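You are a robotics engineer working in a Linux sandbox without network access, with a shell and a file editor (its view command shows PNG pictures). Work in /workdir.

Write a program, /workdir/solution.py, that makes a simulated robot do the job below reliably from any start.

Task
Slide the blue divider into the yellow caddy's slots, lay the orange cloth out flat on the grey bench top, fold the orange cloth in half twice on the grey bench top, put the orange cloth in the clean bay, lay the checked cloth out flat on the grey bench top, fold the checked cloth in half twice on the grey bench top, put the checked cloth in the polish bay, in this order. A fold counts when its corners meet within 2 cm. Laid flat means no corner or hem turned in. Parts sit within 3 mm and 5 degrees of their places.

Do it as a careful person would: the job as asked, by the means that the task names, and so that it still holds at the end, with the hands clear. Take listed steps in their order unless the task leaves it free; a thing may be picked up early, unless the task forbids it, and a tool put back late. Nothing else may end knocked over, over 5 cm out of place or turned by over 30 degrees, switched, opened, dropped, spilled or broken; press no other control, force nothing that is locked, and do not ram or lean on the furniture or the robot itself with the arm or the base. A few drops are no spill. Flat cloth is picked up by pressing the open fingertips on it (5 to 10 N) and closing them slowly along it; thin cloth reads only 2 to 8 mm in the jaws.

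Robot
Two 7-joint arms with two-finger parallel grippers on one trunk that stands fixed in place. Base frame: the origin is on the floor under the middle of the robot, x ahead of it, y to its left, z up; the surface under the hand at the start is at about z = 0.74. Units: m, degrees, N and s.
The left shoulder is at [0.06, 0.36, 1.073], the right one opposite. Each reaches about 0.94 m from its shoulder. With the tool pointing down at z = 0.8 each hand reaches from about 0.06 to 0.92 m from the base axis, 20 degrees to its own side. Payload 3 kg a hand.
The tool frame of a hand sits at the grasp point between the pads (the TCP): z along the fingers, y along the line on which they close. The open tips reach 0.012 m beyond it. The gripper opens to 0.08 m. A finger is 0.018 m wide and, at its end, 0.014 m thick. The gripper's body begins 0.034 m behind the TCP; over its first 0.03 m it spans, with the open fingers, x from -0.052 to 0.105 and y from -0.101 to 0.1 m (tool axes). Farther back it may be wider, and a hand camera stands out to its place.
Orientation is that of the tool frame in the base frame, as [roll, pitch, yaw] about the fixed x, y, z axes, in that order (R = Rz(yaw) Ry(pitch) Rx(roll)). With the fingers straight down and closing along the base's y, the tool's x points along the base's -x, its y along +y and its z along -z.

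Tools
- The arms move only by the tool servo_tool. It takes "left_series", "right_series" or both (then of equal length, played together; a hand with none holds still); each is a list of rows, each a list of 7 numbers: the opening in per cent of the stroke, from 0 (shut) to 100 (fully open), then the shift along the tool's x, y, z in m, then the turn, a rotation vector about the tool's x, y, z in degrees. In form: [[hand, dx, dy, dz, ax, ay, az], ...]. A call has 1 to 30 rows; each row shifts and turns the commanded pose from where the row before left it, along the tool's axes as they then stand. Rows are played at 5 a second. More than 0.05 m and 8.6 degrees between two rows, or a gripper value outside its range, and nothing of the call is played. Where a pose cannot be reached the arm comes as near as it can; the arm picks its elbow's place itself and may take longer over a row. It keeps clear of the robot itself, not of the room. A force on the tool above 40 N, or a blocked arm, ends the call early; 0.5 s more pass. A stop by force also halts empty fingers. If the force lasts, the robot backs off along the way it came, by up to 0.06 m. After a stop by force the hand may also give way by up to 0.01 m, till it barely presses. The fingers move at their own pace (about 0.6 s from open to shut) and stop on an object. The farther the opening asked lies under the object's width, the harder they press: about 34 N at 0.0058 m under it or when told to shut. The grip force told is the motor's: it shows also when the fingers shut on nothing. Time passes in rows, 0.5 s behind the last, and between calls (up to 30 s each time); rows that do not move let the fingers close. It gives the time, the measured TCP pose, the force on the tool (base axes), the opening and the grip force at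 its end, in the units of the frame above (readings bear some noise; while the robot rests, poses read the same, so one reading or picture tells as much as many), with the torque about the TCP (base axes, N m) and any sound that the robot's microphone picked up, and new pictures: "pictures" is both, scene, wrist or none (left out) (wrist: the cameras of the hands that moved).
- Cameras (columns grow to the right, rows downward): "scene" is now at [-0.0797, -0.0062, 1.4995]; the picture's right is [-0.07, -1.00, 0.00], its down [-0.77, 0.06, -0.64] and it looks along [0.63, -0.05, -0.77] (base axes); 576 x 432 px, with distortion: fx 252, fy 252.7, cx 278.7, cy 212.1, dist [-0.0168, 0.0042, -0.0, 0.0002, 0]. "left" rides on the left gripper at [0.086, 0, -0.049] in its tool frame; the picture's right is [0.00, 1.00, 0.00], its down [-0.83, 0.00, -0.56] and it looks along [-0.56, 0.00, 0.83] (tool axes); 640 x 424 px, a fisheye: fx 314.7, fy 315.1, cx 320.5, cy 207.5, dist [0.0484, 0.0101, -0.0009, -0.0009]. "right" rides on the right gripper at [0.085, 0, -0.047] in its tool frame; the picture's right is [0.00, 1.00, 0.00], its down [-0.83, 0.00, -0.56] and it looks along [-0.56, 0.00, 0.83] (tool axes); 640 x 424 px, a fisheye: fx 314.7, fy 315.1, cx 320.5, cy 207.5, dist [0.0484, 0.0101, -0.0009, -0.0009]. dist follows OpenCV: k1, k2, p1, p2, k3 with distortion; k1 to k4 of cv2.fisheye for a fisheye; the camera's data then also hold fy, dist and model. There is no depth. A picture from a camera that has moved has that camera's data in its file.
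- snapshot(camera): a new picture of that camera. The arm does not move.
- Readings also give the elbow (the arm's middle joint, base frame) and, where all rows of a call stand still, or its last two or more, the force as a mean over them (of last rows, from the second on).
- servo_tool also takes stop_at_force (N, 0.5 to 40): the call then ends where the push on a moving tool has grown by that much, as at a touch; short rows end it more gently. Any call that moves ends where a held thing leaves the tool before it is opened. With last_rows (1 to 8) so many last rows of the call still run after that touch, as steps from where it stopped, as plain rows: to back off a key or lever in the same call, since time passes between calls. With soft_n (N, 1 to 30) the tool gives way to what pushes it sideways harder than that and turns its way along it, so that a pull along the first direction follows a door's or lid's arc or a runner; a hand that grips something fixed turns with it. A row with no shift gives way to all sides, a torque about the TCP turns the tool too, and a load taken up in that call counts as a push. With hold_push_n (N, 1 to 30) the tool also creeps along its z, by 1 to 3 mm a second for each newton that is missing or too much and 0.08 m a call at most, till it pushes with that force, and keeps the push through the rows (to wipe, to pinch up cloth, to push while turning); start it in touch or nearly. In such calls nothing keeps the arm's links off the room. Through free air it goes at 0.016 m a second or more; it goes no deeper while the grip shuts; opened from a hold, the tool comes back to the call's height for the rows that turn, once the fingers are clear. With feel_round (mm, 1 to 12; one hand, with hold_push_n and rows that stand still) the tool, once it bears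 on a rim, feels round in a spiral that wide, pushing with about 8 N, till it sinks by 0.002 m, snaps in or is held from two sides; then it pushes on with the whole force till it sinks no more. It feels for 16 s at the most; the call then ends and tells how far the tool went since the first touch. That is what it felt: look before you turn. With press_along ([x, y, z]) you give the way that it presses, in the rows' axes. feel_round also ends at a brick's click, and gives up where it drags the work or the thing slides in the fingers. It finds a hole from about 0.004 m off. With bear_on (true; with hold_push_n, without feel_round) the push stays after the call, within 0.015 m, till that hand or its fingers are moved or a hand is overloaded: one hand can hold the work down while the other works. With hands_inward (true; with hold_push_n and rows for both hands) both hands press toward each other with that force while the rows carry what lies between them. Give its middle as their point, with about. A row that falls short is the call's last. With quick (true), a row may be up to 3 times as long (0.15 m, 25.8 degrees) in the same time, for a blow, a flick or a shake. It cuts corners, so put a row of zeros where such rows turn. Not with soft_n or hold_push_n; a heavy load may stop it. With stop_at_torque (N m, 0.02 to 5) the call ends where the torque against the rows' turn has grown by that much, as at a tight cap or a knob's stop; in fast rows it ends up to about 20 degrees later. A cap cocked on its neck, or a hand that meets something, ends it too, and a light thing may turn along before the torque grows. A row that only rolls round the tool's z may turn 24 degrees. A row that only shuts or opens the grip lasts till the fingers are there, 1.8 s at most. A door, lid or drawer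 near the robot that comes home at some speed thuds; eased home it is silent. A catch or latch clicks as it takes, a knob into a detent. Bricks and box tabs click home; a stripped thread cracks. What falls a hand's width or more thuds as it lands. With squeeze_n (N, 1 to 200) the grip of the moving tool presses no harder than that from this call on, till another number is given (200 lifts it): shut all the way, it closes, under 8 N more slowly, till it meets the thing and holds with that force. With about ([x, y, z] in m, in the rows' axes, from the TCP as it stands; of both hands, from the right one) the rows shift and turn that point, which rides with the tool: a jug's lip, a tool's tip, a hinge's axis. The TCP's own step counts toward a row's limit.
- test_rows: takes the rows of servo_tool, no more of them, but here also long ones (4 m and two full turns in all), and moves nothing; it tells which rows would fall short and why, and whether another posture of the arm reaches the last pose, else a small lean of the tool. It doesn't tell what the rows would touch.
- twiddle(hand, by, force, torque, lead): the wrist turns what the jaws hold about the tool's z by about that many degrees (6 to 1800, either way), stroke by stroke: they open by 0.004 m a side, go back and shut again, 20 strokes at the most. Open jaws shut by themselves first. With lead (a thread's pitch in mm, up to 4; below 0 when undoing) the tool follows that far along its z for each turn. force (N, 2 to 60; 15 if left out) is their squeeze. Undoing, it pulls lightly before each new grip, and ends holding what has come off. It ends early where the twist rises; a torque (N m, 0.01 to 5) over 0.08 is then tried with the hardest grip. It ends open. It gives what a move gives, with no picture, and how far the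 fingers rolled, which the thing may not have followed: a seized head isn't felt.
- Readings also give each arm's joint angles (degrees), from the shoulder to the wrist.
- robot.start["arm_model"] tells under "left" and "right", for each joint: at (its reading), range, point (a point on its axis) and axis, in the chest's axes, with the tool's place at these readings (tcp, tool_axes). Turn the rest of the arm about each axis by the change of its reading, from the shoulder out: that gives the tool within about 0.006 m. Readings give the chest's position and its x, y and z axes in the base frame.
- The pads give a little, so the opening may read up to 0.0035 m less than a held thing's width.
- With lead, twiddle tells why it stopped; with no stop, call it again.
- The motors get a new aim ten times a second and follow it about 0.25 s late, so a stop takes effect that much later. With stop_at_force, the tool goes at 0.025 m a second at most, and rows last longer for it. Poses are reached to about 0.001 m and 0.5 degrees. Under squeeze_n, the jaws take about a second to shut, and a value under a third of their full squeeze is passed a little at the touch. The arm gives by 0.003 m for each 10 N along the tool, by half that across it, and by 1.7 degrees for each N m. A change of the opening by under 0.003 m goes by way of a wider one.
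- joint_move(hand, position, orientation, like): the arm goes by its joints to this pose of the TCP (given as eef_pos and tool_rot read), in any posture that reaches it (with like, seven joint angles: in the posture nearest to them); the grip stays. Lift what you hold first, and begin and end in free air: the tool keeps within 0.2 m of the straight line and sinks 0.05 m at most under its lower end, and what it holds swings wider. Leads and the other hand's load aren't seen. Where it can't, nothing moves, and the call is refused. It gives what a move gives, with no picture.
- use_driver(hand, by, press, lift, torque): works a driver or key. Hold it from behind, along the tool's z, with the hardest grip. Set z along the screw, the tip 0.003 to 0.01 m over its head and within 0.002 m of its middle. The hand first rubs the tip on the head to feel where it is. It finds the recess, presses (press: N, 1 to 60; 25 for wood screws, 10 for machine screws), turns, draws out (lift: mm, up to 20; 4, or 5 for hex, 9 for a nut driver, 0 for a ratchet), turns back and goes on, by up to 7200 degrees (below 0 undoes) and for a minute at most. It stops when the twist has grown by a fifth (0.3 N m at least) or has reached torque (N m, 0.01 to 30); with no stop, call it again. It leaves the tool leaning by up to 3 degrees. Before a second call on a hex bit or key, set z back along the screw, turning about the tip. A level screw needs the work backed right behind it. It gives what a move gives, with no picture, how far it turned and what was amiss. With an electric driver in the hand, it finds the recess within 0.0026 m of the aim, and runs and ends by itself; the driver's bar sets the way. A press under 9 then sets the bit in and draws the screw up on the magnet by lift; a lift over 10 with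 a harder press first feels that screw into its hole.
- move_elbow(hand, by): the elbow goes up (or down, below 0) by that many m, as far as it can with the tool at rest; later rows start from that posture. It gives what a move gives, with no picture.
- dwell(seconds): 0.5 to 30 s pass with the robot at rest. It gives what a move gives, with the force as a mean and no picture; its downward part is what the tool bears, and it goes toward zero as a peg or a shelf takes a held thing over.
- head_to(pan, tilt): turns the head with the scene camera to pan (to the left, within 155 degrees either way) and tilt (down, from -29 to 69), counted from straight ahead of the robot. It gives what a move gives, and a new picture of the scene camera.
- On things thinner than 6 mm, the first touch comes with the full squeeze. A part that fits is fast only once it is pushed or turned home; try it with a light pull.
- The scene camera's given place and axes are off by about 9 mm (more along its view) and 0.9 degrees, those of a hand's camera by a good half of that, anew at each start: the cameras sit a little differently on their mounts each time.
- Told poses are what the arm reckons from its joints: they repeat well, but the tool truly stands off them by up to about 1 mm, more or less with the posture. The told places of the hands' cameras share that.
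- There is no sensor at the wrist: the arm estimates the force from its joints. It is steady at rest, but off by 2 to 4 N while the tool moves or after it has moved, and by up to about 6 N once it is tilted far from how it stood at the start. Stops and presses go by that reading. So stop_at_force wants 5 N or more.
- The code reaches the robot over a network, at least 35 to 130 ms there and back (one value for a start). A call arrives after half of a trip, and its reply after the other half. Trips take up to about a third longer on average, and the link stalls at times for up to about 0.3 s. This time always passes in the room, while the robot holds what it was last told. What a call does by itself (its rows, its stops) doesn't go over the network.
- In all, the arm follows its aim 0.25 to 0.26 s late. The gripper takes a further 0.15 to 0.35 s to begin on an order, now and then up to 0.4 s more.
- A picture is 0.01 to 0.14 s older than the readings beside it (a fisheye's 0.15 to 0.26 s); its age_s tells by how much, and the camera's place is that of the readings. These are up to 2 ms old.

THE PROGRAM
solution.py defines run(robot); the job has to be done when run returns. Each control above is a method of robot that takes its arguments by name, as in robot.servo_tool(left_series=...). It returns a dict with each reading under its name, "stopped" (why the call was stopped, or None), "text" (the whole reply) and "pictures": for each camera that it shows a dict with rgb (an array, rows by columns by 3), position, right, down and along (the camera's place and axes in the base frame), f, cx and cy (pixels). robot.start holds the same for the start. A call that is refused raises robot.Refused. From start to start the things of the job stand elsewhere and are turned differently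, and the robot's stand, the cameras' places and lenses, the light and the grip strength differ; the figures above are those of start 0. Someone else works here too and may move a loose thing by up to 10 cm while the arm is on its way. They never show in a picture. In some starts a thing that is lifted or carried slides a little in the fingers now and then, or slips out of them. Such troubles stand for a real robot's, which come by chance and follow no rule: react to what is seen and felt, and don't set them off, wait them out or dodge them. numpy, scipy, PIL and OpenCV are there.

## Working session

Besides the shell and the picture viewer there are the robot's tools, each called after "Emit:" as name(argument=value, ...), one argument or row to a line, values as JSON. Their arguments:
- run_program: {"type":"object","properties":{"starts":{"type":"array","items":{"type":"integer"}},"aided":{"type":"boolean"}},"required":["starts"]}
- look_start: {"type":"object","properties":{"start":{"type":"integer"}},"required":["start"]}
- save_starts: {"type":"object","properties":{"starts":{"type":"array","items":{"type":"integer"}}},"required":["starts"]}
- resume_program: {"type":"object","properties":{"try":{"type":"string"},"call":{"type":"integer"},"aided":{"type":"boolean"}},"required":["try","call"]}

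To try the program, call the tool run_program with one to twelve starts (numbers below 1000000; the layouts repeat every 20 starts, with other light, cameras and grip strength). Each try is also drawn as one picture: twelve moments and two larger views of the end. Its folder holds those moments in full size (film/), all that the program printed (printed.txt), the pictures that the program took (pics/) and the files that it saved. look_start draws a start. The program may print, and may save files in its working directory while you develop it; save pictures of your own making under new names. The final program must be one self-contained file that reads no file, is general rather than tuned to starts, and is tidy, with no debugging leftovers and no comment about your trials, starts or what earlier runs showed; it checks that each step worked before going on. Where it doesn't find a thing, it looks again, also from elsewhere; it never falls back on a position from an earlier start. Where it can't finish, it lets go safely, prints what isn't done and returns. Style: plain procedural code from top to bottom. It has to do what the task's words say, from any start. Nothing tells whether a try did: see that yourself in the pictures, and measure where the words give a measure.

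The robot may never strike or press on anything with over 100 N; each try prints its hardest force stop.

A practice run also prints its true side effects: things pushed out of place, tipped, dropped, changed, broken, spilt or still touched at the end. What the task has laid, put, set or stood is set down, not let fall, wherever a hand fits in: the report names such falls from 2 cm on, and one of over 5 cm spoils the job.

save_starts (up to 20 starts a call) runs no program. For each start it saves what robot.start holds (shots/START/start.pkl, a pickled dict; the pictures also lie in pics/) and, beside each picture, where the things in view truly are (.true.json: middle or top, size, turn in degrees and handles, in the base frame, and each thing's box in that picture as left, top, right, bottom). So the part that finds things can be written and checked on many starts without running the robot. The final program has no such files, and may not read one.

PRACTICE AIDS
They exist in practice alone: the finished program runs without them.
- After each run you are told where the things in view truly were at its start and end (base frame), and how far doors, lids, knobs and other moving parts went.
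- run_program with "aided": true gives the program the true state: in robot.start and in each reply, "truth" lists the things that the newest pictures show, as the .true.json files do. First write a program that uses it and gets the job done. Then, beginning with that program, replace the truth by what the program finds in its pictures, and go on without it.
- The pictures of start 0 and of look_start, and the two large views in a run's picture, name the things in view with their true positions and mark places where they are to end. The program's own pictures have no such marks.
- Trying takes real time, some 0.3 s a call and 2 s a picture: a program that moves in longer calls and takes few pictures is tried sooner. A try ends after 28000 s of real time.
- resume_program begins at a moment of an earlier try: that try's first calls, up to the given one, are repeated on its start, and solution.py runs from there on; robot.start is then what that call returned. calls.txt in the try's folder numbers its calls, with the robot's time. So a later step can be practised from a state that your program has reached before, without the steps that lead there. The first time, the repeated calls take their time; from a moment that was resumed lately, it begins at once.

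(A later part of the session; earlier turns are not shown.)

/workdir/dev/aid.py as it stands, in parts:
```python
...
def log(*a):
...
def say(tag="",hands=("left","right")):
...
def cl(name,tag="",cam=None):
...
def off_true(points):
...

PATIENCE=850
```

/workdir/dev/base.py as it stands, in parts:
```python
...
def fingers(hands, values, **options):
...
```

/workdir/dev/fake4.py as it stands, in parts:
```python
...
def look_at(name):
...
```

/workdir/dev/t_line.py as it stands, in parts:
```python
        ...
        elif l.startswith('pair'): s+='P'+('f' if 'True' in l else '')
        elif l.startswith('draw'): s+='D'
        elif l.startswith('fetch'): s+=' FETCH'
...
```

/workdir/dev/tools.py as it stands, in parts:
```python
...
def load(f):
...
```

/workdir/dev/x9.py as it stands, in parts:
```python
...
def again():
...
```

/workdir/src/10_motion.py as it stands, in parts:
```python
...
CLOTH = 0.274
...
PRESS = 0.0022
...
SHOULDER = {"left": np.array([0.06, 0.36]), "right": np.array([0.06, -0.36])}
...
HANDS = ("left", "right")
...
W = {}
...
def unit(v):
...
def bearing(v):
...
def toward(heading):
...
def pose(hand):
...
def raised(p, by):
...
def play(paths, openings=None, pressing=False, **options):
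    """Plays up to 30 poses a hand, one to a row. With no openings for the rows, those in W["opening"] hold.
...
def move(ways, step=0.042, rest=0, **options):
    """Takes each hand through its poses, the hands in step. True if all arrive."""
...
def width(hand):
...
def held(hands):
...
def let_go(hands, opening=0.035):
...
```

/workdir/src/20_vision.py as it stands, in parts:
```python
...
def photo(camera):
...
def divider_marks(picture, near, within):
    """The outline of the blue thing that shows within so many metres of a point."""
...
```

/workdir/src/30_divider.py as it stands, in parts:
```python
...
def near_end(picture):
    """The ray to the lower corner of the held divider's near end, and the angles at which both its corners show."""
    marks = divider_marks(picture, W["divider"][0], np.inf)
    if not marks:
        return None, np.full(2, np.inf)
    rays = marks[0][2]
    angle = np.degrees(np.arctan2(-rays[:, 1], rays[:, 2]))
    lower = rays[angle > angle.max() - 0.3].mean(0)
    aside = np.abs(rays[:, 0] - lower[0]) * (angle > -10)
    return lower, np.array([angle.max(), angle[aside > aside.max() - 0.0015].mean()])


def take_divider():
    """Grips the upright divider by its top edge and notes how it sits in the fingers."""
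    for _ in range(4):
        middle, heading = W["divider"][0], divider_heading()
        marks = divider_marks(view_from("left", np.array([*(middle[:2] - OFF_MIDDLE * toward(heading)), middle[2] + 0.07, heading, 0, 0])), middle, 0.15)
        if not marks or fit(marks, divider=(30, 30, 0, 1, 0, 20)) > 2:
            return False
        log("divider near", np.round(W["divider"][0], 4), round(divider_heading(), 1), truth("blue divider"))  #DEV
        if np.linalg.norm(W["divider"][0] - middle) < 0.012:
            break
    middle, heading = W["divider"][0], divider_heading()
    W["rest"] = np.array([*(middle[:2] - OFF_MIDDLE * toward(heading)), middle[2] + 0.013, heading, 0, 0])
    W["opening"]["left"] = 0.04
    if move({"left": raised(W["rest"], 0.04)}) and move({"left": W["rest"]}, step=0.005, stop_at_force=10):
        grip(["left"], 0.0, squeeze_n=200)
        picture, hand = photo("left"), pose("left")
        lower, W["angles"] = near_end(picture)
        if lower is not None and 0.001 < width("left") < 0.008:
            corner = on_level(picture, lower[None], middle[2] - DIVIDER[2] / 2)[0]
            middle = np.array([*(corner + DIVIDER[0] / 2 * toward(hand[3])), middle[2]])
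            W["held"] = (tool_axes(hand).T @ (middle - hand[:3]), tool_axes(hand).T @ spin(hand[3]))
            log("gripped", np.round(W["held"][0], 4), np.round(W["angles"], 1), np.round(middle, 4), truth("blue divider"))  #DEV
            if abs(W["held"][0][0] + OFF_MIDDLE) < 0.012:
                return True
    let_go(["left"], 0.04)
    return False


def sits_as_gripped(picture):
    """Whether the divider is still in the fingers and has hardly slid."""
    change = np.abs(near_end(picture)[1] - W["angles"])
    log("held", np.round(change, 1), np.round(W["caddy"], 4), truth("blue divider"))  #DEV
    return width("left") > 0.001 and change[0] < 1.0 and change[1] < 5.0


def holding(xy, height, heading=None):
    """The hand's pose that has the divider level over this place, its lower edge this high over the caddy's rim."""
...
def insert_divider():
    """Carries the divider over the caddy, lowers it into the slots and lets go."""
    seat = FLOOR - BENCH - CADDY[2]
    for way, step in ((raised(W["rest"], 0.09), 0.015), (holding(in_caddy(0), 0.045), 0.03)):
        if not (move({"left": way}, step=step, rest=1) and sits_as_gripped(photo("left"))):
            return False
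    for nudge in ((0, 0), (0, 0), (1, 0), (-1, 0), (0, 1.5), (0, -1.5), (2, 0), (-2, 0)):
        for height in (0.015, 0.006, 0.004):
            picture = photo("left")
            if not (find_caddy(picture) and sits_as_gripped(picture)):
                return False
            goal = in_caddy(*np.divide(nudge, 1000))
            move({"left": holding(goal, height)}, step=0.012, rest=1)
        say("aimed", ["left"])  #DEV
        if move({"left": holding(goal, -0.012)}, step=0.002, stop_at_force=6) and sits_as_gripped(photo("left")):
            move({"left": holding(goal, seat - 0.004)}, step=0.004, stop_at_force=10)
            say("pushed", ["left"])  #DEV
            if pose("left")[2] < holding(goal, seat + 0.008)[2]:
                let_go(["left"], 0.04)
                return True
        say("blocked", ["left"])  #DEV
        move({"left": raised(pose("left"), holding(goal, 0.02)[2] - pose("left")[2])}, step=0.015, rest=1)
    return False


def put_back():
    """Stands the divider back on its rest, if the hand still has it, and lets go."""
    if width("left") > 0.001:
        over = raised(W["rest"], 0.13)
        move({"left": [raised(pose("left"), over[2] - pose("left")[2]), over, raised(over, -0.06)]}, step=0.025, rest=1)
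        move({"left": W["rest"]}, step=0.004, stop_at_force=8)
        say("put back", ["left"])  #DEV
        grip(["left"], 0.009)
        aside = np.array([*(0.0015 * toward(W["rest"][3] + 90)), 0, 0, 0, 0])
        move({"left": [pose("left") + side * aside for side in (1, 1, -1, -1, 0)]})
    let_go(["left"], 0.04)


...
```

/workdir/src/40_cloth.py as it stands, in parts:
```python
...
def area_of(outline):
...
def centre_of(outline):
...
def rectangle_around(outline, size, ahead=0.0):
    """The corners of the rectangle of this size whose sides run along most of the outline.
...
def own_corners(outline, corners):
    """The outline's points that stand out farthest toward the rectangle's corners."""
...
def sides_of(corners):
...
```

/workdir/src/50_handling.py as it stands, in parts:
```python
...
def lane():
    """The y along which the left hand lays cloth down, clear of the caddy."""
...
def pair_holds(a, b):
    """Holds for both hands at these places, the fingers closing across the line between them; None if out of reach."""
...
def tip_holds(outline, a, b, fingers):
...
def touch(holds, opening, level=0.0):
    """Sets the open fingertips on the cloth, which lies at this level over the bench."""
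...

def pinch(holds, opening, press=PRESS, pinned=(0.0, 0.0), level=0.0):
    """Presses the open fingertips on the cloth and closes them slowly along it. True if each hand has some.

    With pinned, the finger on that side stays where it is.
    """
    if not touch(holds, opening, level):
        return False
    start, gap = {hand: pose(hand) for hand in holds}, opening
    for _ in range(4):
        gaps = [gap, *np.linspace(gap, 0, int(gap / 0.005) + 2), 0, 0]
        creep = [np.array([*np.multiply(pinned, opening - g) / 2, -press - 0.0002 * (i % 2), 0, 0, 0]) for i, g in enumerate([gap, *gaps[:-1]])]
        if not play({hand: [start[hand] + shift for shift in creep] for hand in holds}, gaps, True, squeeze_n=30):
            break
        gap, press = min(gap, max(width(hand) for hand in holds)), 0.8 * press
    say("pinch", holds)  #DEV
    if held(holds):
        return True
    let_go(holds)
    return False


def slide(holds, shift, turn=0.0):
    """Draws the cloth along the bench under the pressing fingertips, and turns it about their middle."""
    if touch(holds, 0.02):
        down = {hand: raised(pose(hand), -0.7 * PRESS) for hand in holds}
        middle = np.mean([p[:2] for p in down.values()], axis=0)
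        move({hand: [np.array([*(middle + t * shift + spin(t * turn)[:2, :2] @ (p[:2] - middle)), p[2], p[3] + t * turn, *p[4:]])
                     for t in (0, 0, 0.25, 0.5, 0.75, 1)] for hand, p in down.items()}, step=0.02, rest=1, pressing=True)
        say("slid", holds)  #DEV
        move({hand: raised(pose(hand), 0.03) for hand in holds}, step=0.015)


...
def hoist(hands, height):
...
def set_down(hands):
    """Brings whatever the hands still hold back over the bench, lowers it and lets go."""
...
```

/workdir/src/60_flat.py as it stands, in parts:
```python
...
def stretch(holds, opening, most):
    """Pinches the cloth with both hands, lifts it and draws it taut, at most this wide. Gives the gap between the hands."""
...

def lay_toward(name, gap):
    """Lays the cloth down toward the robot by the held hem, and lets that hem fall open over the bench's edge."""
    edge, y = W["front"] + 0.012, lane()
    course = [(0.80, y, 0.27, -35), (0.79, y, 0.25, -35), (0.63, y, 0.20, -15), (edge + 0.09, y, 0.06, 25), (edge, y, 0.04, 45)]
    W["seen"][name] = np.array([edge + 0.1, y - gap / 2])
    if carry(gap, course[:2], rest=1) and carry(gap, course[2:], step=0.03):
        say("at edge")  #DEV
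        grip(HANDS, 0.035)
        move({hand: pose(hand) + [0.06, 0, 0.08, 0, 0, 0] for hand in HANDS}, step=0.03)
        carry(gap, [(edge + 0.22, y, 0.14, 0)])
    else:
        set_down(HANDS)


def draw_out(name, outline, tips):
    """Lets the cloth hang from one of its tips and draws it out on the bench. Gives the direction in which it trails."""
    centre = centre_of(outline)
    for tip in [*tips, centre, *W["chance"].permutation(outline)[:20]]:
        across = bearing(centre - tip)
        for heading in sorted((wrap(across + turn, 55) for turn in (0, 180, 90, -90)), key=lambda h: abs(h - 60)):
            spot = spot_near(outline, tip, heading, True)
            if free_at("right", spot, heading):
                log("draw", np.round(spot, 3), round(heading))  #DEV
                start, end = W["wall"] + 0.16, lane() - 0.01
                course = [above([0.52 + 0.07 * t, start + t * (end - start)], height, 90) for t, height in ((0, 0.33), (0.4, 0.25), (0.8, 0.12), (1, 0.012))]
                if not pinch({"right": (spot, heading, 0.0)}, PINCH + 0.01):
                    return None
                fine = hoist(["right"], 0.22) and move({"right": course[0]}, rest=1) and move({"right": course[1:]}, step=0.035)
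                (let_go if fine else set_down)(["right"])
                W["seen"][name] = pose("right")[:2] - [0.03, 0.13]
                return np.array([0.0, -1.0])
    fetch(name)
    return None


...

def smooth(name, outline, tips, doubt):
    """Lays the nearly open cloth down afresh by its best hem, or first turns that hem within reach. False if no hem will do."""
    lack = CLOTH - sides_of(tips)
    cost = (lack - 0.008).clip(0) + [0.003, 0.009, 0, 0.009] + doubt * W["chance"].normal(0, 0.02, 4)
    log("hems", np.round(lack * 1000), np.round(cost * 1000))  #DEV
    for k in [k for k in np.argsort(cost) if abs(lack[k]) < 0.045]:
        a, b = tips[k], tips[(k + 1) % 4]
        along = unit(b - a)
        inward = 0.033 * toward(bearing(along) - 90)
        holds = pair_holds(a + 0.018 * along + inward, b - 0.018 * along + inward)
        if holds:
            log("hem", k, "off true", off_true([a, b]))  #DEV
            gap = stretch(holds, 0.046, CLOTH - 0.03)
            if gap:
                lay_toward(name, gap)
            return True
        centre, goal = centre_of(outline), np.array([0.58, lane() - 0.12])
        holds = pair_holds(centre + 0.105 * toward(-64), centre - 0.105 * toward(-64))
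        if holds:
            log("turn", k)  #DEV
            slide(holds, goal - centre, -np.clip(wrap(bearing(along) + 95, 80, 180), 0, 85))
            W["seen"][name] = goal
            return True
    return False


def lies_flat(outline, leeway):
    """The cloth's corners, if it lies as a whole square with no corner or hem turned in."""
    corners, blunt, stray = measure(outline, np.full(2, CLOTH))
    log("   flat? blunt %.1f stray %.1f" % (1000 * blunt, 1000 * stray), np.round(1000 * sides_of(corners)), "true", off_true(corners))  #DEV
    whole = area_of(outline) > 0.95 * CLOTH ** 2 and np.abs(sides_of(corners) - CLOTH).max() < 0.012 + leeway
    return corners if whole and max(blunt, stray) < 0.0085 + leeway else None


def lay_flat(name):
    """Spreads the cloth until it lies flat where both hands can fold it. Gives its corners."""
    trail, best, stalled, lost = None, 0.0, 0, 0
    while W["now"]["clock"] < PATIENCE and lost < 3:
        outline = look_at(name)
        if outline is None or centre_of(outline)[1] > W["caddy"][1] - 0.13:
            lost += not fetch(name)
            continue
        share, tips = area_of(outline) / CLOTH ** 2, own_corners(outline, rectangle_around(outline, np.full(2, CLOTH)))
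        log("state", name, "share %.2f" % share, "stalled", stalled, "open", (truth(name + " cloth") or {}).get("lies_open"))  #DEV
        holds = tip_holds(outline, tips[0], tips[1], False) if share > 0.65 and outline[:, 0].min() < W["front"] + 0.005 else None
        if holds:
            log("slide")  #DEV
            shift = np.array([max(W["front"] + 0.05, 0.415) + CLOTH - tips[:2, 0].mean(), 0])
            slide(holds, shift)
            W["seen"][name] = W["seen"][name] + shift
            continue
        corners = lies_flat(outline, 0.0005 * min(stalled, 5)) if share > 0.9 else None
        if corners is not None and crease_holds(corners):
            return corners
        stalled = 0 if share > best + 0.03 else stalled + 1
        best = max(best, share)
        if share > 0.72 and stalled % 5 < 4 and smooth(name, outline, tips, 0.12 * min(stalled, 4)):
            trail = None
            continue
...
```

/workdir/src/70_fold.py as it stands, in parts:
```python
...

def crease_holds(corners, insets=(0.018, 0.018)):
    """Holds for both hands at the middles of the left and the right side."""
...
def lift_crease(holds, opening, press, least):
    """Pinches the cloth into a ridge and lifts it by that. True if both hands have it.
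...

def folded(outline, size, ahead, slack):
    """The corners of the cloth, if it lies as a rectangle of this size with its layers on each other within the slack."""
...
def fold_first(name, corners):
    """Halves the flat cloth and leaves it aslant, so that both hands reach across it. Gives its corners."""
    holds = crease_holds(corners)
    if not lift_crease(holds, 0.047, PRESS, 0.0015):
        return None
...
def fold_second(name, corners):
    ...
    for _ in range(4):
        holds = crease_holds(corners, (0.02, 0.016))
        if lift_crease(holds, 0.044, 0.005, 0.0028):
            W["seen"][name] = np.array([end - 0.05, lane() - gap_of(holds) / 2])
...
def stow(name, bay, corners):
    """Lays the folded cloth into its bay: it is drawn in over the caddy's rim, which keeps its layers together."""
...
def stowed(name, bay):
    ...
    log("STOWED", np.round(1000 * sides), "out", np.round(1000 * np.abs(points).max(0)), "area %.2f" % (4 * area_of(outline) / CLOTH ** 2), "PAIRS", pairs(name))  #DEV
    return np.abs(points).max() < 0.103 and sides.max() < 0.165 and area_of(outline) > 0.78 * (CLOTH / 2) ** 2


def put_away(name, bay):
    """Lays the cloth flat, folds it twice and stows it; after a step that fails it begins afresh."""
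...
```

View /workdir/view/m.png

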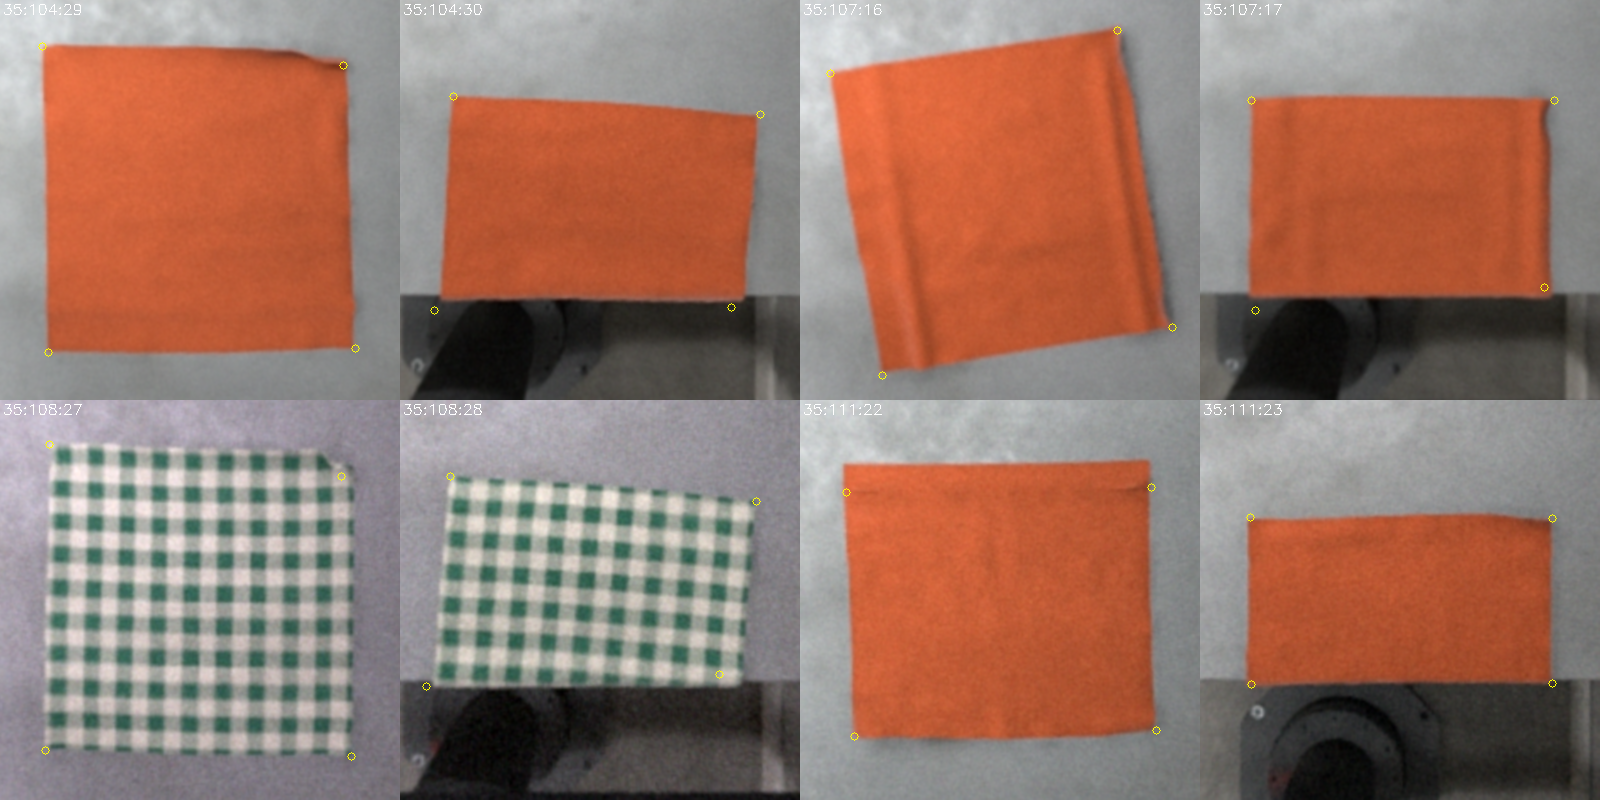

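```bash
cd /workdir; cp -r src dev/src_035; python3 - <<'E'
import re
def sub(f,a,b,n=1):
    s=open(f).read(); assert s.count(a)>=1,(f,a); open(f,'w').write(s.replace(a,b) if n==0 else s.replace(a,b,n))
D='src/30_divider.py'
sub(D,'''    """The ray to the lower corner of the held divider's near end, and the angles at which both its corners show."""
    marks = divider_marks(picture, W["divider"][0], np.inf)
    if not marks:
        return None, np.full(2, np.inf)
    rays = marks[0][2]
    angle = np.degrees(np.arctan2(-rays[:, 1], rays[:, 2]))
    lower = rays[angle > angle.max() - 0.3].mean(0)
    aside = np.abs(rays[:, 0] - lower[0]) * (angle > -10)
    return lower, np.array([angle.max(), angle[aside > aside.max() - 0.0015].mean()])
''','''    """The ray to the lower corner of the held divider's near end, and the angle at which it shows."""
    marks = divider_marks(picture, W["divider"][0], np.inf)
    if not marks:
        return None, np.inf
    rays = marks[0][2]
    angle = np.degrees(np.arctan2(-rays[:, 1], rays[:, 2]))
    return rays[angle > angle.max() - 0.3].mean(0), angle.max()
''')
sub(D,'middle[2] + 0.013, heading','middle[2] + 0.008, heading')
sub(D,'W["angles"]','W["angle"]',0)
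sub(D,'''def sits_as_gripped(picture):
    """Whether the divider is still in the fingers and has hardly slid."""
    change = np.abs(near_end(picture)[1] - W["angle"])''','''def sits_as_gripped(picture, within=1.2):
    """Whether the divider is still in the fingers, its corner within so many degrees of where it showed at first."""
    change = abs(near_end(picture)[1] - W["angle"])''')
sub(D,'change[0] < 1.0 and change[1] < 5.0','change < within')
sub(D,'''    """Carries the divider over the caddy, lowers it into the slots and lets go."""''','''    """Carries the divider over the caddy, eases it into the slots with a small circling, pushes it home and lets go."""''')
sub(D,'((0, 0), (0, 0), (1, 0), (-1, 0), (0, 1.5), (0, -1.5), (2, 0), (-2, 0))','((0, 0), (0, 0), (2, 0), (-2, 0))')
sub(D,'''        if move({"left": holding(goal, -0.012)}, step=0.002, stop_at_force=6) and sits_as_gripped(photo("left")):
''','''        circling = [holding(goal + 0.0016 * toward(45 * i), -0.002 - 0.00017 * i) for i in range(17)]
        move({"left": [holding(goal, -0.002), *circling, holding(goal, -0.005)]}, step=0.002)
        say("circled", ["left"])  #DEV
        if move({"left": holding(goal, -0.016)}, step=0.003, stop_at_force=8) and sits_as_gripped(photo("left"), 2.6):
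''')
sub(D,'''        over = raised(W["rest"], 0.13)
        move({"left": [raised(pose("left"), over[2] - pose("left")[2]), over, raised(over, -0.06)]}, step=0.025, rest=1)
        move({"left": W["rest"]}, step=0.004, stop_at_force=8)''','''        if np.linalg.norm((pose("left") - W["rest"])[:2]) > 0.005:
            over = raised(W["rest"], 0.15)
            move({"left": [raised(pose("left"), over[2] - pose("left")[2]), over, raised(over, -0.05)]}, step=0.025, rest=1)
        move({"left": W["rest"]}, step=0.004, stop_at_force=8)''')

H='src/50_handling.py'
s=open(H).read()
a=s.index('def pinch('); b=s.index('def slide(')
s=s[:a]+'''def gather(start, opening, press, pinned=(0.0, 0.0), stride=0.005):
    """Closes the fingers slowly along the cloth, pressing this far below the start. With pinned, the finger on that side stays put."""
    gap = opening
    for _ in range(4):
        gaps = [gap, *np.linspace(gap, 0, int(gap / stride) + 2), 0, 0]
        creep = [np.array([*np.multiply(pinned, opening - g) / 2, -press - 0.0002 * (i % 2), 0, 0, 0]) for i, g in enumerate([gap, *gaps[:-1]])]
        if not play({hand: [p + shift for shift in creep] for hand, p in start.items()}, gaps, True, squeeze_n=30):
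            break
        gap, press = min(gap, max(width(hand) for hand in start)), 0.8 * press
    say("pinch", start)  #DEV


def pinch(holds, opening, press=PRESS, pinned=(0.0, 0.0), level=0.0):
    """Presses the open fingertips on the cloth and closes them. True if each hand has some."""
    if not touch(holds, opening, level):
        return False
    gather({hand: pose(hand) for hand in holds}, opening, press, pinned)
    if held(holds):
        return True
    let_go(holds)
    return False


'''+s[b:]
open(H,'w').write(s)

F='src/60_flat.py'
sub(F,'''def lay_toward(name, gap):
    """Lays the cloth down toward the robot by the held hem, and lets that hem fall open over the bench's edge."""
    edge, y = W["front"] + 0.012, lane()''','''def lay_toward(name, gap, flap):
    """Lays the cloth down toward the robot, and lets the flap beyond the fingers fall open over the bench's edge."""
    edge, y = W["front"] + flap - 0.021, lane()''')
sub(F,'''def draw_out(''','''def lay_afresh(name, a, b, depth, hidden=0.0):
    """Takes the cloth this far inside its edge from a to b and lays it down again. False if that is out of reach.

    So much of the hem may be hidden, turned in at that edge.
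    """
    along = unit(b - a)
    inward = depth * toward(bearing(along) - 90)
    holds = pair_holds(a + 0.018 * along + inward, b - 0.018 * along + inward)
    gap = stretch(holds, 0.046, CLOTH - 0.03) if holds else None
    if gap:
        lay_toward(name, gap, depth + hidden)
    return holds is not None


def draw_out(''')
s=open(F).read()
a=s.index('def smooth('); b=s.index('        centre, goal = centre_of(outline), np.array([0.58')
s=s[:a]+'''def smooth(name, outline, tips, doubt):
    """Lays the nearly open cloth down afresh by its best hem, or first turns that hem within reach. False if no hem will do.

    A wide flap opens as it trails from the near hem; a narrow one only where the cloth is held, so then the far hem is taken.
    """
    lack, narrow = CLOTH - sides_of(tips), area_of(outline) > 0.9 * CLOTH ** 2
    cost = (lack - 0.008).clip(0) + ([0, 0.012, 0.014, 0.012] if narrow else [0.003, 0.009, 0, 0.009]) + doubt * W["chance"].normal(0, 0.02, 4)
    log("hems", np.round(lack * 1000), np.round(cost * 1000))  #DEV
    for k in [k for k in np.argsort(cost) if abs(lack[k]) < 0.045]:
        a, b = tips[k], tips[(k + 1) % 4]
        log("try hem", k, "off true", off_true([a, b]))  #DEV
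        if lay_afresh(name, a, b, 0.033, 0.0 if k else np.clip(lack[1::2].mean(), 0, 0.04)):
            log("hem", k)  #DEV
            return True
'''+s[b:]
s=s.replace('bearing(along) + 95, 80','bearing(b - a) + 95, 80')
s=s.replace('< 0.012 + leeway\n    return corners if whole and max(blunt, stray) < 0.0085 + leeway','< 0.008 + leeway\n    return corners if whole and max(blunt, stray) < 0.0075 + leeway')
s=s.replace('''def lay_flat(name):
    """Spreads the cloth until it lies flat where both hands can fold it. Gives its corners."""
    trail, best, stalled, lost = None, 0.0, 0, 0''','''def draw_back(name, outline, tips):
    """Slides an open cloth that hangs over the front edge back onto the bench. False if it does not lie so."""
    spread = area_of(outline) > 0.48 * CLOTH ** 2 and tips[0, 1] - tips[1, 1] > 0.2
    holds = tip_holds(outline, tips[0], tips[1], False) if spread and outline[:, 0].min() < W["front"] + 0.005 else None
    if holds:
        log("slide")  #DEV
        shift = np.array([max(W["front"] + 0.05, 0.415) + CLOTH - tips[:2, 0].mean(), 0])
        if np.linalg.norm(holds["right"][0] - SHOULDER["right"]) < 0.43:
            # So near its shoulder, an upright hand has a straight wrist and presses unsteadily.
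            holds["right"] = (holds["right"][0], 0.0, -15.0)
        slide(holds, shift)
        W["seen"][name] = W["seen"][name] + shift
    return holds is not None


def lay_flat(name, trail):
    """Spreads the cloth until it lies flat where both hands can fold it. Gives its corners."""
    best, stalled, lost = 0.0, 0, 0''')
a=s.index('        holds = tip_holds(outline, tips[0], tips[1], False) if share > 0.65'); b=s.index('        corners = lies_flat(')
s=s[:a]+'''        if draw_back(name, outline, tips):
            continue
'''+s[b:]
s=s.replace('0.0005 * min(stalled, 5)','0.0005 * min(stalled, 4)')
open(F,'w').write(s)

G='src/70_fold.py'
s=open(G).read()
a=s.index('def crease_holds('); b=s.index('def folded(')
s=s[:a]+'''def crease_holds(corners, insets=(0.018, 0.018), beyond=0.0):
    """Holds for both hands near the middles of the left and the right side."""
    left, right = (corners[0] + corners[3]) / 2, (corners[1] + corners[2]) / 2
    inward, ahead = unit(right - left), beyond * unit(corners[0] - corners[3])
    return pair_holds(left + insets[0] * inward + ahead, right - insets[1] * inward + ahead)


def clean_ridge(hands, opening, least):
    """Whether the hands hold a clean ridge. One that lacks a layer or is crumpled is smoothed out again."""
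    if all(least < width(hand) < 0.0055 for hand in hands):
        return True
    play({hand: [raised(pose(hand), -0.002 - 0.0002 * (i % 2)) for i in range(10)] for hand in hands}, np.linspace(0.01, opening + 0.014, 10), True)
    move({hand: raised(pose(hand), 0.03) for hand in HANDS}, step=0.01)
    log("RESTORED")  #DEV
    return False


def lift_flat(holds):
    """Pinches the flat cloth into a ridge and lifts it by that. True if both hands have it."""
    opening = 0.043 + W["chance"].uniform(-0.001, 0.001)
    if not pinch(holds, opening):
        return False
    cl(W["name"], "gathered", "left")  #DEV
    if not clean_ridge(HANDS, opening, 0.0015):
        return False
    if hoist(HANDS, CLOTH / 2):
        say("hoisted")  #DEV
        return True
    set_down(HANDS)
    return False


def lift_strip(holds):
    """Lifts the halved cloth along its middle. True if both hands have it.

    Pressing on the hems would take the upper one alone. So the right hand pinches the crease and draws it along,
    till both hems rise in a loop between the left hand's fingers.
    """
    opening = 0.044 + W["chance"].uniform(-0.001, 0.001)
    if not holds or not touch(holds, opening):
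        return False
    start, onward = {hand: pose(hand) for hand in HANDS}, np.array([*toward(holds["left"][1]), 0, 0, 0, 0])
    aloft = {"left": raised(start["left"], 0.004), "right": raised(start["right"], 0.025)}
    W["opening"]["left"] = 0.04
    move({"left": aloft["left"]})
    gather({"right": start["right"]}, opening, 0.005)
    cl(W["name"], "gathered", "left")  #DEV
    if not clean_ridge(["right"], opening, 0.0028):
        return False
    for stretch_of_way in ((0.0, 0.03), (0.03, 0.043), (0.043, 0.056)):
        W["opening"]["left"] = 0.04
        move({hand: [p + way * onward for way in stretch_of_way] for hand, p in aloft.items()}, step=0.012, rest=1)
        say("dragged"); cl(W["name"], "dragged", "left")  #DEV
        gather({"left": aloft["left"] + stretch_of_way[1] * onward}, 0.04, 0.0, stride=0.008)
        cl(W["name"], "closed", "left")  #DEV
        if width("left") > 0.0029:
            break
    lifts = {hand: [raised(p + stretch_of_way[1] * onward, height) for height in (0.06, CLOTH / 2)] for hand, p in start.items()}
    if held(HANDS) and move(lifts, step=0.025) and held(HANDS):
        say("hoisted"); cl(W["name"], "hang", "left")  #DEV
        return True
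    set_down(HANDS)
    return False


'''.replace('stretch_of_way','leg')+s[b:]
s=s.replace('''    holds = crease_holds(corners)
    if not lift_crease(holds, 0.047, PRESS, 0.0015):''','''    holds = crease_holds(corners, beyond=0.002)
    if not holds or not lift_flat(holds):''')
s=s.replace('''        holds = crease_holds(corners, (0.02, 0.016))
        if lift_crease(holds, 0.044, 0.005, 0.0028):''','''        holds = crease_holds(corners, (0.024, 0.01))
        if lift_strip(holds):''')
s=s.replace('sides.max() < 0.165','sides.max() < 0.149')
a=s.index('def put_away(')
s=s[:a]+'''def unfold(name):
    """Opens a badly folded cloth: a strip by its upper layer, a square by its corners. Gives the direction in which it trails."""
    outline = look_at(name)
    if outline is None or centre_of(outline)[1] > W["caddy"][1] - 0.13 or area_of(outline) > 0.62 * CLOTH ** 2:
        return None
    log("unfold %.2f" % (area_of(outline) / CLOTH ** 2))  #DEV
    if area_of(outline) < 0.42 * CLOTH ** 2:
        return draw_out(name, outline, own_corners(outline, rectangle_around(outline, np.full(2, CLOTH / 2)))[3:])
    tips = own_corners(outline, rectangle_around(outline, np.array([CLOTH, CLOTH / 2]), 35))
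    lay_afresh(name, tips[3], tips[0], 0.055)
    return None


def put_away(name, bay):
    """Lays the cloth flat, folds it twice and stows it; after a step that fails it begins afresh."""
    W["name"] = name  #DEV
    corners = lay_flat(name, None)
    while corners is not None:
        for fold in (fold_first, fold_second):
            log(fold.__name__.upper(), name, corners is not None)  #DEV
            corners = None if corners is None else fold(name, corners)
        if corners is not None and stow(name, bay, corners):
            return True
        corners = lay_flat(name, unfold(name))
    return False

'''
open(G,'w').write(s)
E
grep -hE "FOLDED" runs/035_start*/log.txt | grep -v "quad \[1[0-9][0-9]\. 1[0-9][0-9]\." | awk '{print $2,$4,$6,$8,$9,$10,$11,$13,$14,$15}' | tr -d '[].' | paste - - - ; cat dev/lint.py | head -30; cat dev/fake4.py | head -60
```

```text
True 6 3 134 272 133 278  3 7	True 11 3 133 274 133 282  15 16	False 76 55 125 259 264 120  11 54
True 6 2 137 275 135 279  2 3	True 8 6 137 265 135 278  3 6	True 10 6 136 263 136 279  2 6
True 8 6 138 263 134 279  2 6	True 6 3 131 274 137 280  6 7	True 7 3 138 271 136 272  4 5
True 7 5 137 274 134 282  7 10	True 7 5 136 270 134 279  3 10	True 8 6 136 266 134 280  6 12
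True 7 4 134 272 133 282  2 14	True 9 3 134 271 133 277  4 22	True 10 4 134 270 134 277  4 23
True 10 5 134 269 134 277  3 24	True 7 3 134 270 135 276  3 20	True 7 3 135 270 135 281  6 11
True 8 3 137 271 133 278  10 14	False 14 10 146 272 128 283  17 32	False 13 9 148 273 128 282  15 32
True 8 4 132 269 134 282  4 4	True 10 4 132 269 137 280  4 7	True 10 5 134 259 137 278  3 9
True 8 4 134 263 136 277  6 9	True 8 3 134 270 134 281  2 7	True 5 3 134 272 135 274  5 6
True 6 3 134 269 134 275  7 11	True 6 3 133 275 134 275  3 6	True 6 3 133 269 135 271  10 12
True 7 3 131 270 134 278  5 9	True 8 4 131 270 135 278  3 5	True 8 5 136 274 133 281  6 8
True 8 5 137 270 133 280  6 11	True 9 4 137 266 136 281  7 11	True 9 4 137 268 134 280  7 10
True 7 3 136 271 137 279  7 9	True 8 8 132 278 130 287  10 12	True 9 6 134 272 134 281  5 11
True 9 8 131 268 137 282  3 11	True 8 5 134 273 136 281  4 10	False 17 11 129 271 144 287  16 28
True 7 3 131 272 137 277  2 3	False 14 8 132 247 138 278  3 6	True 9 3 134 271 134 276  4 5
True 9 4 133 264 136 275  7 8	True 9 4 132 264 136 275  7 9	False 15 8 130 251 140 275  7 9
False 10 4 126 272 146 277  17 29	False 14 9 129 272 144 282  12 29	
import ast,builtins,symtable,sys
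src=open('/workdir/solution.py').read()
top=symtable.symtable(src,'s','exec'); G={s.get_name() for s in top.get_symbols() if s.is_assigned() or s.is_imported() or s.is_namespace()}|set(dir(builtins))
used=set()
def walk(t):
    for s in t.get_symbols():
        if s.is_global() and s.is_referenced():
            used.add(s.get_name())
            if s.get_name() not in G: print('UNDEFINED',s.get_name(),'in',t.get_name())
        if t.get_type()=='function' and s.is_local() and s.get_name() in G-set(dir(builtins)) and len(s.get_name())>2: print('shadow',s.get_name(),'in',t.get_name())

    for c in t.get_children(): walk(c)
walk(top)
print('unused',sorted(G-set(dir(builtins))-used))
names=[n.name for n in ast.parse(src).body if isinstance(n,ast.FunctionDef)]
print('dups',[n for n in set(names) if names.count(n)>1])
import sys,os,pickle,glob,json,cv2
os.chdir('/tmp'); G={}; exec(compile(open('/workdir/solution.py').read(),'solution.py','exec'),G)
import numpy as np; from scipy.spatial.transform import Rotation as R
src=open('/workdir/dev/fake.py').read()
start=pickle.load(open('/workdir/shots/0/start.pkl','rb'))
exec(src[src.index('class Robot'):src.index('rb=Robot()')].replace('max(0.003,','max(0.0035,'))
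L=lambda r,k: pickle.load(open('/workdir/runs/%s/top%02d.pkl'%(r,k),'rb'))
seq=[L('012_start0',k) for k in (1,3,7,8,9,10,11,12)]+[L('029_start0',1),L('033_start0',1)]*2+[L('012_start0',12),L('029_start0',1),L('033_start0',1)]
if len(sys.argv)>1: seq=[L('012_start'+sys.argv[1],k) for k in range(2,16)]
rb=Robot(); W=G['W']
def survey(): W.update({k:seq[0]['W'][k] for k in ('front','wall','caddy','mount')},bay=dict(clean=.095,polish=-.095)); return True
G['survey']=survey; G['fit_divider']=lambda:True; old=G['look_at']; G['log']=print; G['clear_away']=lambda n:None
def look_at(name):
    D=seq.pop(0) if seq else sys.exit('ran out of looks'); rb.pic=D['W']['picture']; rb.truth=[D['truth']]; return old(name)
G['look_at']=look_at
G['run'](rb)
```

```bash
cd /workdir; python3 - <<'E'
f='src/60_flat.py'; s=open(f).read()
a='''    spread = area_of(outline) > 0.48 * CLOTH ** 2 and tips[0, 1] - tips[1, 1] > 0.2
'''
b='''    shift = np.array([max(W["front"] + 0.05, 0.415) + CLOTH - tips[:2, 0].mean(), 0])
    spread = area_of(outline) > 0.48 * CLOTH ** 2 and tips[0, 1] - tips[1, 1] > 0.2 and shift[0] > 0.04
'''
assert a in s
s=s.replace('''        shift = np.array([max(W["front"] + 0.05, 0.415) + CLOTH - tips[:2, 0].mean(), 0])
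        if np.linalg''','''        if np.linalg''').replace(a,b)
open(f,'w').write(s)
f='dev/t_line.py'; s=open(f).read()
s=s.replace("        elif l.startswith('draw'): s+='D'","        elif l.startswith('unfold'): s+=' U'+l.split()[1][1:]\n        elif l.startswith('dragged'): s+='d'\n        elif l.startswith('draw'): s+='D'")
open(f,'w').write(s)
E
sed -i 's/^PATIENCE=850/PATIENCE=780/' dev/aid.py; ./build.sh dev && python3 dev/lint.py; python3 dev/fake4.py 2>&1 | grep -vE "^(touch|look|    seen|taut|laid|out|at edge)" | cut -c1-150 | tail -50; sed -n '/^def smooth/,/^def lies_flat/p' src/60_flat.py; sed -n '/^def insert_divider/,/^def divider_seated/p' src/30_divider.py
```

```text
1424 ../solution.py
shadow pairs in best_holds
unused ['resume', 'run', 'start_no']
dups []
FOLDED True blunt 8 stray 3 quad [132. 274. 136. 279.] PAIRS [  3.   5. 274. 274. 276. 276.]
FOLD_SECOND orange True
pinch #87 t=211(3) | R [0.5077, -0.186, 0.7499] F[0.0, 0.0, 0.0] w3.5 elb 0.20 [7, 6, 5, 122, -1, 52, 12]
    gathered ora [[324, -162, 743], [548, -5, 745], [550, -7, 741], [322, -163, 741]] open 0.52 top 0.749 sides [274, 5, 276, 3]
dragged #89 t=213(3) | L [0.467, -0.1289, 0.7589] F[0.0, 0.0, 0.0] w40.0 | R [0.5252, -0.2104, 0.7799] F[0.0, 0.0, 0.0] w3.5 elb 0.20 [7, 6, 5, 122, -
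    dragged ora [[324, -162, 743], [548, -5, 745], [550, -7, 741], [322, -163, 741]] open 0.52 top 0.749 sides [274, 5, 276, 3]
pinch #91 t=216(3) | L [0.467, -0.1289, 0.7587] F[0.0, 0.0, 0.0] w3.5 elb 0.20 [7, 6, 5, 122, -1, 52, 12]
    closed ora [[324, -162, 743], [548, -5, 745], [550, -7, 741], [322, -163, 741]] open 0.52 top 0.749 sides [274, 5, 276, 3]
hoisted #93 t=218(3) | L [0.467, -0.1289, 0.8919] F[0.0, 0.0, 0.0] w3.5 | R [0.5252, -0.2104, 0.8919] F[0.0, 0.0, 0.0] w3.5 elb 0.20 [7, 6, 5, 122, -1
    hang ora [[324, -162, 743], [548, -5, 745], [550, -7, 741], [322, -163, 741]] open 0.52 top 0.749 sides [274, 5, 276, 3]
FOLDED True blunt 4 stray 2 quad [135. 139. 139. 137.] PAIRS [ 4.  5.  6.  7.  7. 10.]
NO CADDY
pinch #105 t=240(4) | L [0.4397, -0.0269, 0.7498] F[0.0, 0.0, 0.0] w3.5 elb 0.20 [7, 6, 5, 122, -1, 52, 12]
    edge ora [[335, 14, 746], [340, 12, 741], [336, 9, 743], [331, 13, 745]] open 0.26 top 0.755 sides [7, 5, 7, 4]
over bay #108 t=248(4) | L [0.5863, 0.4149, 0.91] F[0.0, 0.0, 0.0] w3.5 elb 0.20 [7, 6, 5, 122, -1, 52, 12]
    hang ora [[335, 14, 746], [340, 12, 741], [336, 9, 743], [331, 13, 745]] open 0.26 top 0.755 sides [7, 5, 7, 4]
in bay #110 t=253(4) | L [0.5865, 0.1959, 0.768] F[0.0, 0.0, 0.0] w3.5 elb 0.20 [7, 6, 5, 122, -1, 52, 12]
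    stowed ora [[335, 14, 746], [340, 12, 741], [336, 9, 743], [331, 13, 745]] open 0.26 top 0.755 sides [7, 5, 7, 4]
STOWED [133. 133.] out [239. 368.] area 0.90 PAIRS [ 4.  5.  6.  7.  7. 10.]
unfold 0.49
pinch #119 t=271(4) | L [0.5671, -0.0655, 0.7506] F[0.0, 0.0, 0.0] w3.5 | R [0.3747, -0.2025, 0.7506] F[0.0, 0.0, 0.0] w3.5 elb 0.20 [7, 6, 5, 122, -1
state orange share 0.25 stalled 0 open 0.26
pair score 1.45 fingers True [0.467 0.015] [ 0.47  -0.118] off true [127. 184.]
pinch #132 t=298(5) | L [0.4395, 0.0005, 0.7527] F[0.0, 0.0, 0.0] w3.5 | R [0.4398, -0.1035, 0.7526] F[0.0, 0.0, 0.0] w3.5 elb 0.20 [7, 6, 5, 122, -1,
state orange share 0.98 stalled 0 open 1.0
   flat? blunt 5.6 stray 2.6 [270. 273. 275. 271.] true [3. 2. 3. 3.]
FOLD_FIRST orange True
pinch #146 t=337(5) | L [0.5284, -0.0154, 0.7508] F[0.0, 0.0, 0.0] w3.5 | R [0.5349, -0.2521, 0.7508] F[0.0, 0.0, 0.0] w3.5 elb 0.20 [7, 6, 5, 122, -1
    gathered ora [[395, -273, 741], [388, 0, 741], [662, 1, 747], [670, -268, 742]] open 1.0 top 0.748 sides [273, 274, 269, 275]
hoisted #148 t=339(5) | L [0.5284, -0.0154, 0.8878] F[0.0, 0.0, 0.0] w3.5 | R [0.5349, -0.2521, 0.8878] F[0.0, 0.0, 0.0] w3.5 elb 0.20 [7, 6, 5, 122, 
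FOLDED True blunt 8 stray 3 quad [132. 274. 136. 279.] PAIRS [  3.   5. 274. 274. 276. 276.]
FOLD_SECOND orange True
pinch #158 t=361(5) | R [0.5077, -0.186, 0.7499] F[0.0, 0.0, 0.0] w3.5 elb 0.20 [7, 6, 5, 122, -1, 52, 12]
    gathered ora [[324, -162, 743], [548, -5, 745], [550, -7, 741], [322, -163, 741]] open 0.52 top 0.749 sides [274, 5, 276, 3]
dragged #160 t=363(5) | L [0.467, -0.1289, 0.7589] F[0.0, 0.0, 0.0] w40.0 | R [0.5252, -0.2104, 0.7799] F[0.0, 0.0, 0.0] w3.5 elb 0.20 [7, 6, 5, 122, 
    dragged ora [[324, -162, 743], [548, -5, 745], [550, -7, 741], [322, -163, 741]] open 0.52 top 0.749 sides [274, 5, 276, 3]
pinch #162 t=366(5) | L [0.467, -0.1289, 0.7587] F[0.0, 0.0, 0.0] w3.5 elb 0.20 [7, 6, 5, 122, -1, 52, 12]
    closed ora [[324, -162, 743], [548, -5, 745], [550, -7, 741], [322, -163, 741]] open 0.52 top 0.749 sides [274, 5, 276, 3]
hoisted #164 t=368(5) | L [0.467, -0.1289, 0.8919] F[0.0, 0.0, 0.0] w3.5 | R [0.5252, -0.2104, 0.8919] F[0.0, 0.0, 0.0] w3.5 elb 0.20 [7, 6, 5, 122, -
    hang ora [[324, -162, 743], [548, -5, 745], [550, -7, 741], [322, -163, 741]] open 0.52 top 0.749 sides [274, 5, 276, 3]
FOLDED True blunt 4 stray 2 quad [135. 139. 139. 137.] PAIRS [ 4.  5.  6.  7.  7. 10.]
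NO CADDY
pinch #176 t=389(6) | L [0.4397, -0.0269, 0.7498] F[0.0, 0.0, 0.0] w3.5 elb 0.20 [7, 6, 5, 122, -1, 52, 12]
    edge ora [[335, 14, 746], [340, 12, 741], [336, 9, 743], [331, 13, 745]] open 0.26 top 0.755 sides [7, 5, 7, 4]
over bay #179 t=398(6) | L [0.5863, 0.4149, 0.91] F[0.0, 0.0, 0.0] w3.5 elb 0.20 [7, 6, 5, 122, -1, 52, 12]
    hang ora [[335, 14, 746], [340, 12, 741], [336, 9, 743], [331, 13, 745]] open 0.26 top 0.755 sides [7, 5, 7, 4]
in bay #181 t=402(6) | L [0.5865, 0.1959, 0.768] F[0.0, 0.0, 0.0] w3.5 elb 0.20 [7, 6, 5, 122, -1, 52, 12]
    stowed ora [[335, 14, 746], [340, 12, 741], [336, 9, 743], [331, 13, 745]] open 0.26 top 0.755 sides [7, 5, 7, 4]
STOWED [133. 133.] out [239. 368.] area 0.90 PAIRS [ 4.  5.  6.  7.  7. 10.]
ran out of looks
def smooth(name, outline, tips, doubt):
    """Lays the nearly open cloth down afresh by its best hem, or first turns that hem within reach. False if no hem will do.

    A wide flap opens as it trails from the near hem; a narrow one only where the cloth is held, so then the far hem is taken.
    """
    lack, narrow = CLOTH - sides_of(tips), area_of(outline) > 0.9 * CLOTH ** 2
    cost = (lack - 0.008).clip(0) + ([0, 0.012, 0.014, 0.012] if narrow else [0.003, 0.009, 0, 0.009]) + doubt * W["chance"].normal(0, 0.02, 4)
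    log("hems", np.round(lack * 1000), np.round(cost * 1000))  #DEV
    for k in [k for k in np.argsort(cost) if abs(lack[k]) < 0.045]:
        a, b = tips[k], tips[(k + 1) % 4]
        log("try hem", k, "off true", off_true([a, b]))  #DEV
        if lay_afresh(name, a, b, 0.033, 0.0 if k else np.clip(lack[1::2].mean(), 0, 0.04)):
            log("hem", k)  #DEV
            return True
        centre, goal = centre_of(outline), np.array([0.58, lane() - 0.12])
        holds = pair_holds(centre + 0.105 * toward(-64), centre - 0.105 * toward(-64))
        if holds:
            log("turn", k)  #DEV
            slide(holds, goal - centre, -np.clip(wrap(bearing(b - a) + 95, 80, 180), 0, 85))
            W["seen"][name] = goal
            return True
    return False


def lies_flat(outline, leeway):
def insert_divider():
    """Carries the divider over the caddy, eases it into the slots with a small circling, pushes it home and lets go."""
    seat = FLOOR - BENCH - CADDY[2]
    for way, step in ((raised(W["rest"], 0.09), 0.015), (holding(in_caddy(0), 0.045), 0.03)):
        if not (move({"left": way}, step=step, rest=1) and sits_as_gripped(photo("left"))):
            return False
    for nudge in ((0, 0), (0, 0), (2, 0), (-2, 0)):
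        for height in (0.015, 0.006, 0.004):
            picture = photo("left")
            if not (find_caddy(picture) and sits_as_gripped(picture)):
                return False
            goal = in_caddy(*np.divide(nudge, 1000))
            move({"left": holding(goal, height)}, step=0.012, rest=1)
        say("aimed", ["left"])  #DEV
        circling = [holding(goal + 0.0016 * toward(45 * i), -0.002 - 0.00017 * i) for i in range(17)]
        move({"left": [holding(goal, -0.002), *circling, holding(goal, -0.005)]}, step=0.002)
        say("circled", ["left"])  #DEV
        if move({"left": holding(goal, -0.016)}, step=0.003, stop_at_force=8) and sits_as_gripped(photo("left"), 2.6):
            move({"left": holding(goal, seat - 0.004)}, step=0.004, stop_at_force=10)
            say("pushed", ["left"])  #DEV
            if pose("left")[2] < holding(goal, seat + 0.008)[2]:
                let_go(["left"], 0.04)
                return True
        say("blocked", ["left"])  #DEV
        move({"left": raised(pose("left"), holding(goal, 0.02)[2] - pose("left")[2])}, step=0.015, rest=1)
    return False


def put_back():
    """Stands the divider back on its rest, if the hand still has it, and lets go."""
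    if width("left") > 0.001:
        if np.linalg.norm((pose("left") - W["rest"])[:2]) > 0.005:
            over = raised(W["rest"], 0.15)
            move({"left": [raised(pose("left"), over[2] - pose("left")[2]), over, raised(over, -0.05)]}, step=0.025, rest=1)
        move({"left": W["rest"]}, step=0.004, stop_at_force=8)
        say("put back", ["left"])  #DEV
        grip(["left"], 0.009)
        aside = np.array([*(0.0015 * toward(W["rest"][3] + 90)), 0, 0, 0, 0])
        move({"left": [pose("left") + side * aside for side in (1, 1, -1, -1, 0)]})
    let_go(["left"], 0.04)


def divider_seated():
```

```bash
cd /workdir; python3 - <<'E'
import pickle,glob,numpy as np,json
from scipy.spatial.transform import Rotation as R
for i in range(20):
    s=pickle.load(open('shots/%d/start.pkl'%i,'rb')); o=[]
    for h in ('left','right'):
        A=R.from_euler('xyz',s[h+'_tool_rot'],degrees=True).as_matrix(); p=s['pictures'][h]
        o+=[np.round(1000*A.T@(np.array(p['position'])-s[h+'_eef_pos'])).astype(int).tolist(), round(np.degrees(np.arcsin(-(A.T@p['along'])[0]))), round(p['f']),round(p['cy'])]
    print(i,o,end=' | ' if i%2==0 else '\n')
E
grep -h gripped runs/035_start*/log.txt | cut -c1-60 | awk '!s[int($5*0+NR/3)]++' | head -20; for s in 100 110 104; do python3 -c "
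import json;d=json.load(open('/workdir/runs/035_start$s/pics/000_left.json'));print($s,d['position'],d['along'])"; done
```

```text
0 [[87, 0, -49], 34, 315, 208, [85, 0, -47], 34, 315, 208] | 1 [[85, 0, -50], 34, 315, 208, [86, 0, -49], 34, 315, 208]
2 [[86, 0, -50], 34, 315, 208, [86, 0, -49], 34, 315, 208] | 3 [[87, 1, -50], 34, 315, 208, [86, 0, -49], 34, 315, 208]
4 [[87, 0, -50], 34, 315, 208, [86, 0, -49], 34, 315, 208] | 5 [[85, 0, -50], 34, 315, 208, [86, -1, -49], 34, 315, 208]
6 [[86, 0, -50], 34, 315, 208, [86, 0, -49], 34, 315, 208] | 7 [[86, -1, -50], 34, 315, 208, [87, 0, -49], 34, 315, 208]
8 [[86, 0, -49], 34, 315, 208, [86, 0, -49], 34, 315, 208] | 9 [[86, 1, -50], 34, 315, 208, [85, 0, -49], 34, 315, 208]
10 [[86, 0, -50], 34, 315, 208, [87, 0, -49], 34, 315, 208] | 11 [[86, 1, -50], 34, 315, 208, [85, 0, -49], 34, 315, 208]
12 [[86, 0, -50], 34, 315, 208, [85, 0, -49], 34, 315, 208] | 13 [[87, 0, -50], 34, 315, 208, [86, 0, -49], 34, 315, 208]
14 [[86, 1, -49], 34, 315, 208, [86, 0, -49], 34, 315, 208] | 15 [[86, 0, -50], 34, 315, 208, [86, 0, -49], 34, 315, 208]
16 [[86, 1, -50], 34, 315, 208, [85, 0, -49], 34, 315, 208] | 17 [[86, -1, -49], 34, 315, 208, [86, 0, -49], 34, 315, 208]
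18 [[86, 1, -50], 34, 315, 208, [85, 0, -49], 34, 315, 208] | 19 [[85, 0, -50], 34, 315, 208, [86, -1, -49], 34, 315, 208]
gripped [-0.0214  0.0013  0.0125] [32.6  7.8] [0.4881 0.4223
gripped [-0.0212  0.0014  0.013 ] [32.7  9.3] [0.4873 0.4256
gripped [-0.0215  0.0017  0.0128] [32.7  7.5] [0.4897 0.4319
gripped [-0.0211  0.0008  0.0134] [26.  10.7] [0.5895 0.4084
gripped [-0.021   0.0004  0.0127] [27.2 10.4] [0.442  0.3702
gripped [-0.02    0.0002  0.0141] [26.9  3.6] [0.5378 0.3664
gripped [-0.0209  0.0013  0.0123] [31.  18.1] [0.4602 0.3687
gripped [-0.0212 -0.0001  0.0126] [22.5 -5.1] [0.4903 0.347 
gripped [-0.0206 -0.0005  0.0134] [22.9  1.2] [0.4919 0.3484
100 [0.3947, 0.1944, 1.1158] [0.5634, -0.0007, -0.8262]
110 [0.448, 0.1861, 1.0854] [0.5602, 0.0002, -0.8283]
104 [0.5903, 0.1691, 1.1322] [0.5617, 0.0023, -0.8274]
```

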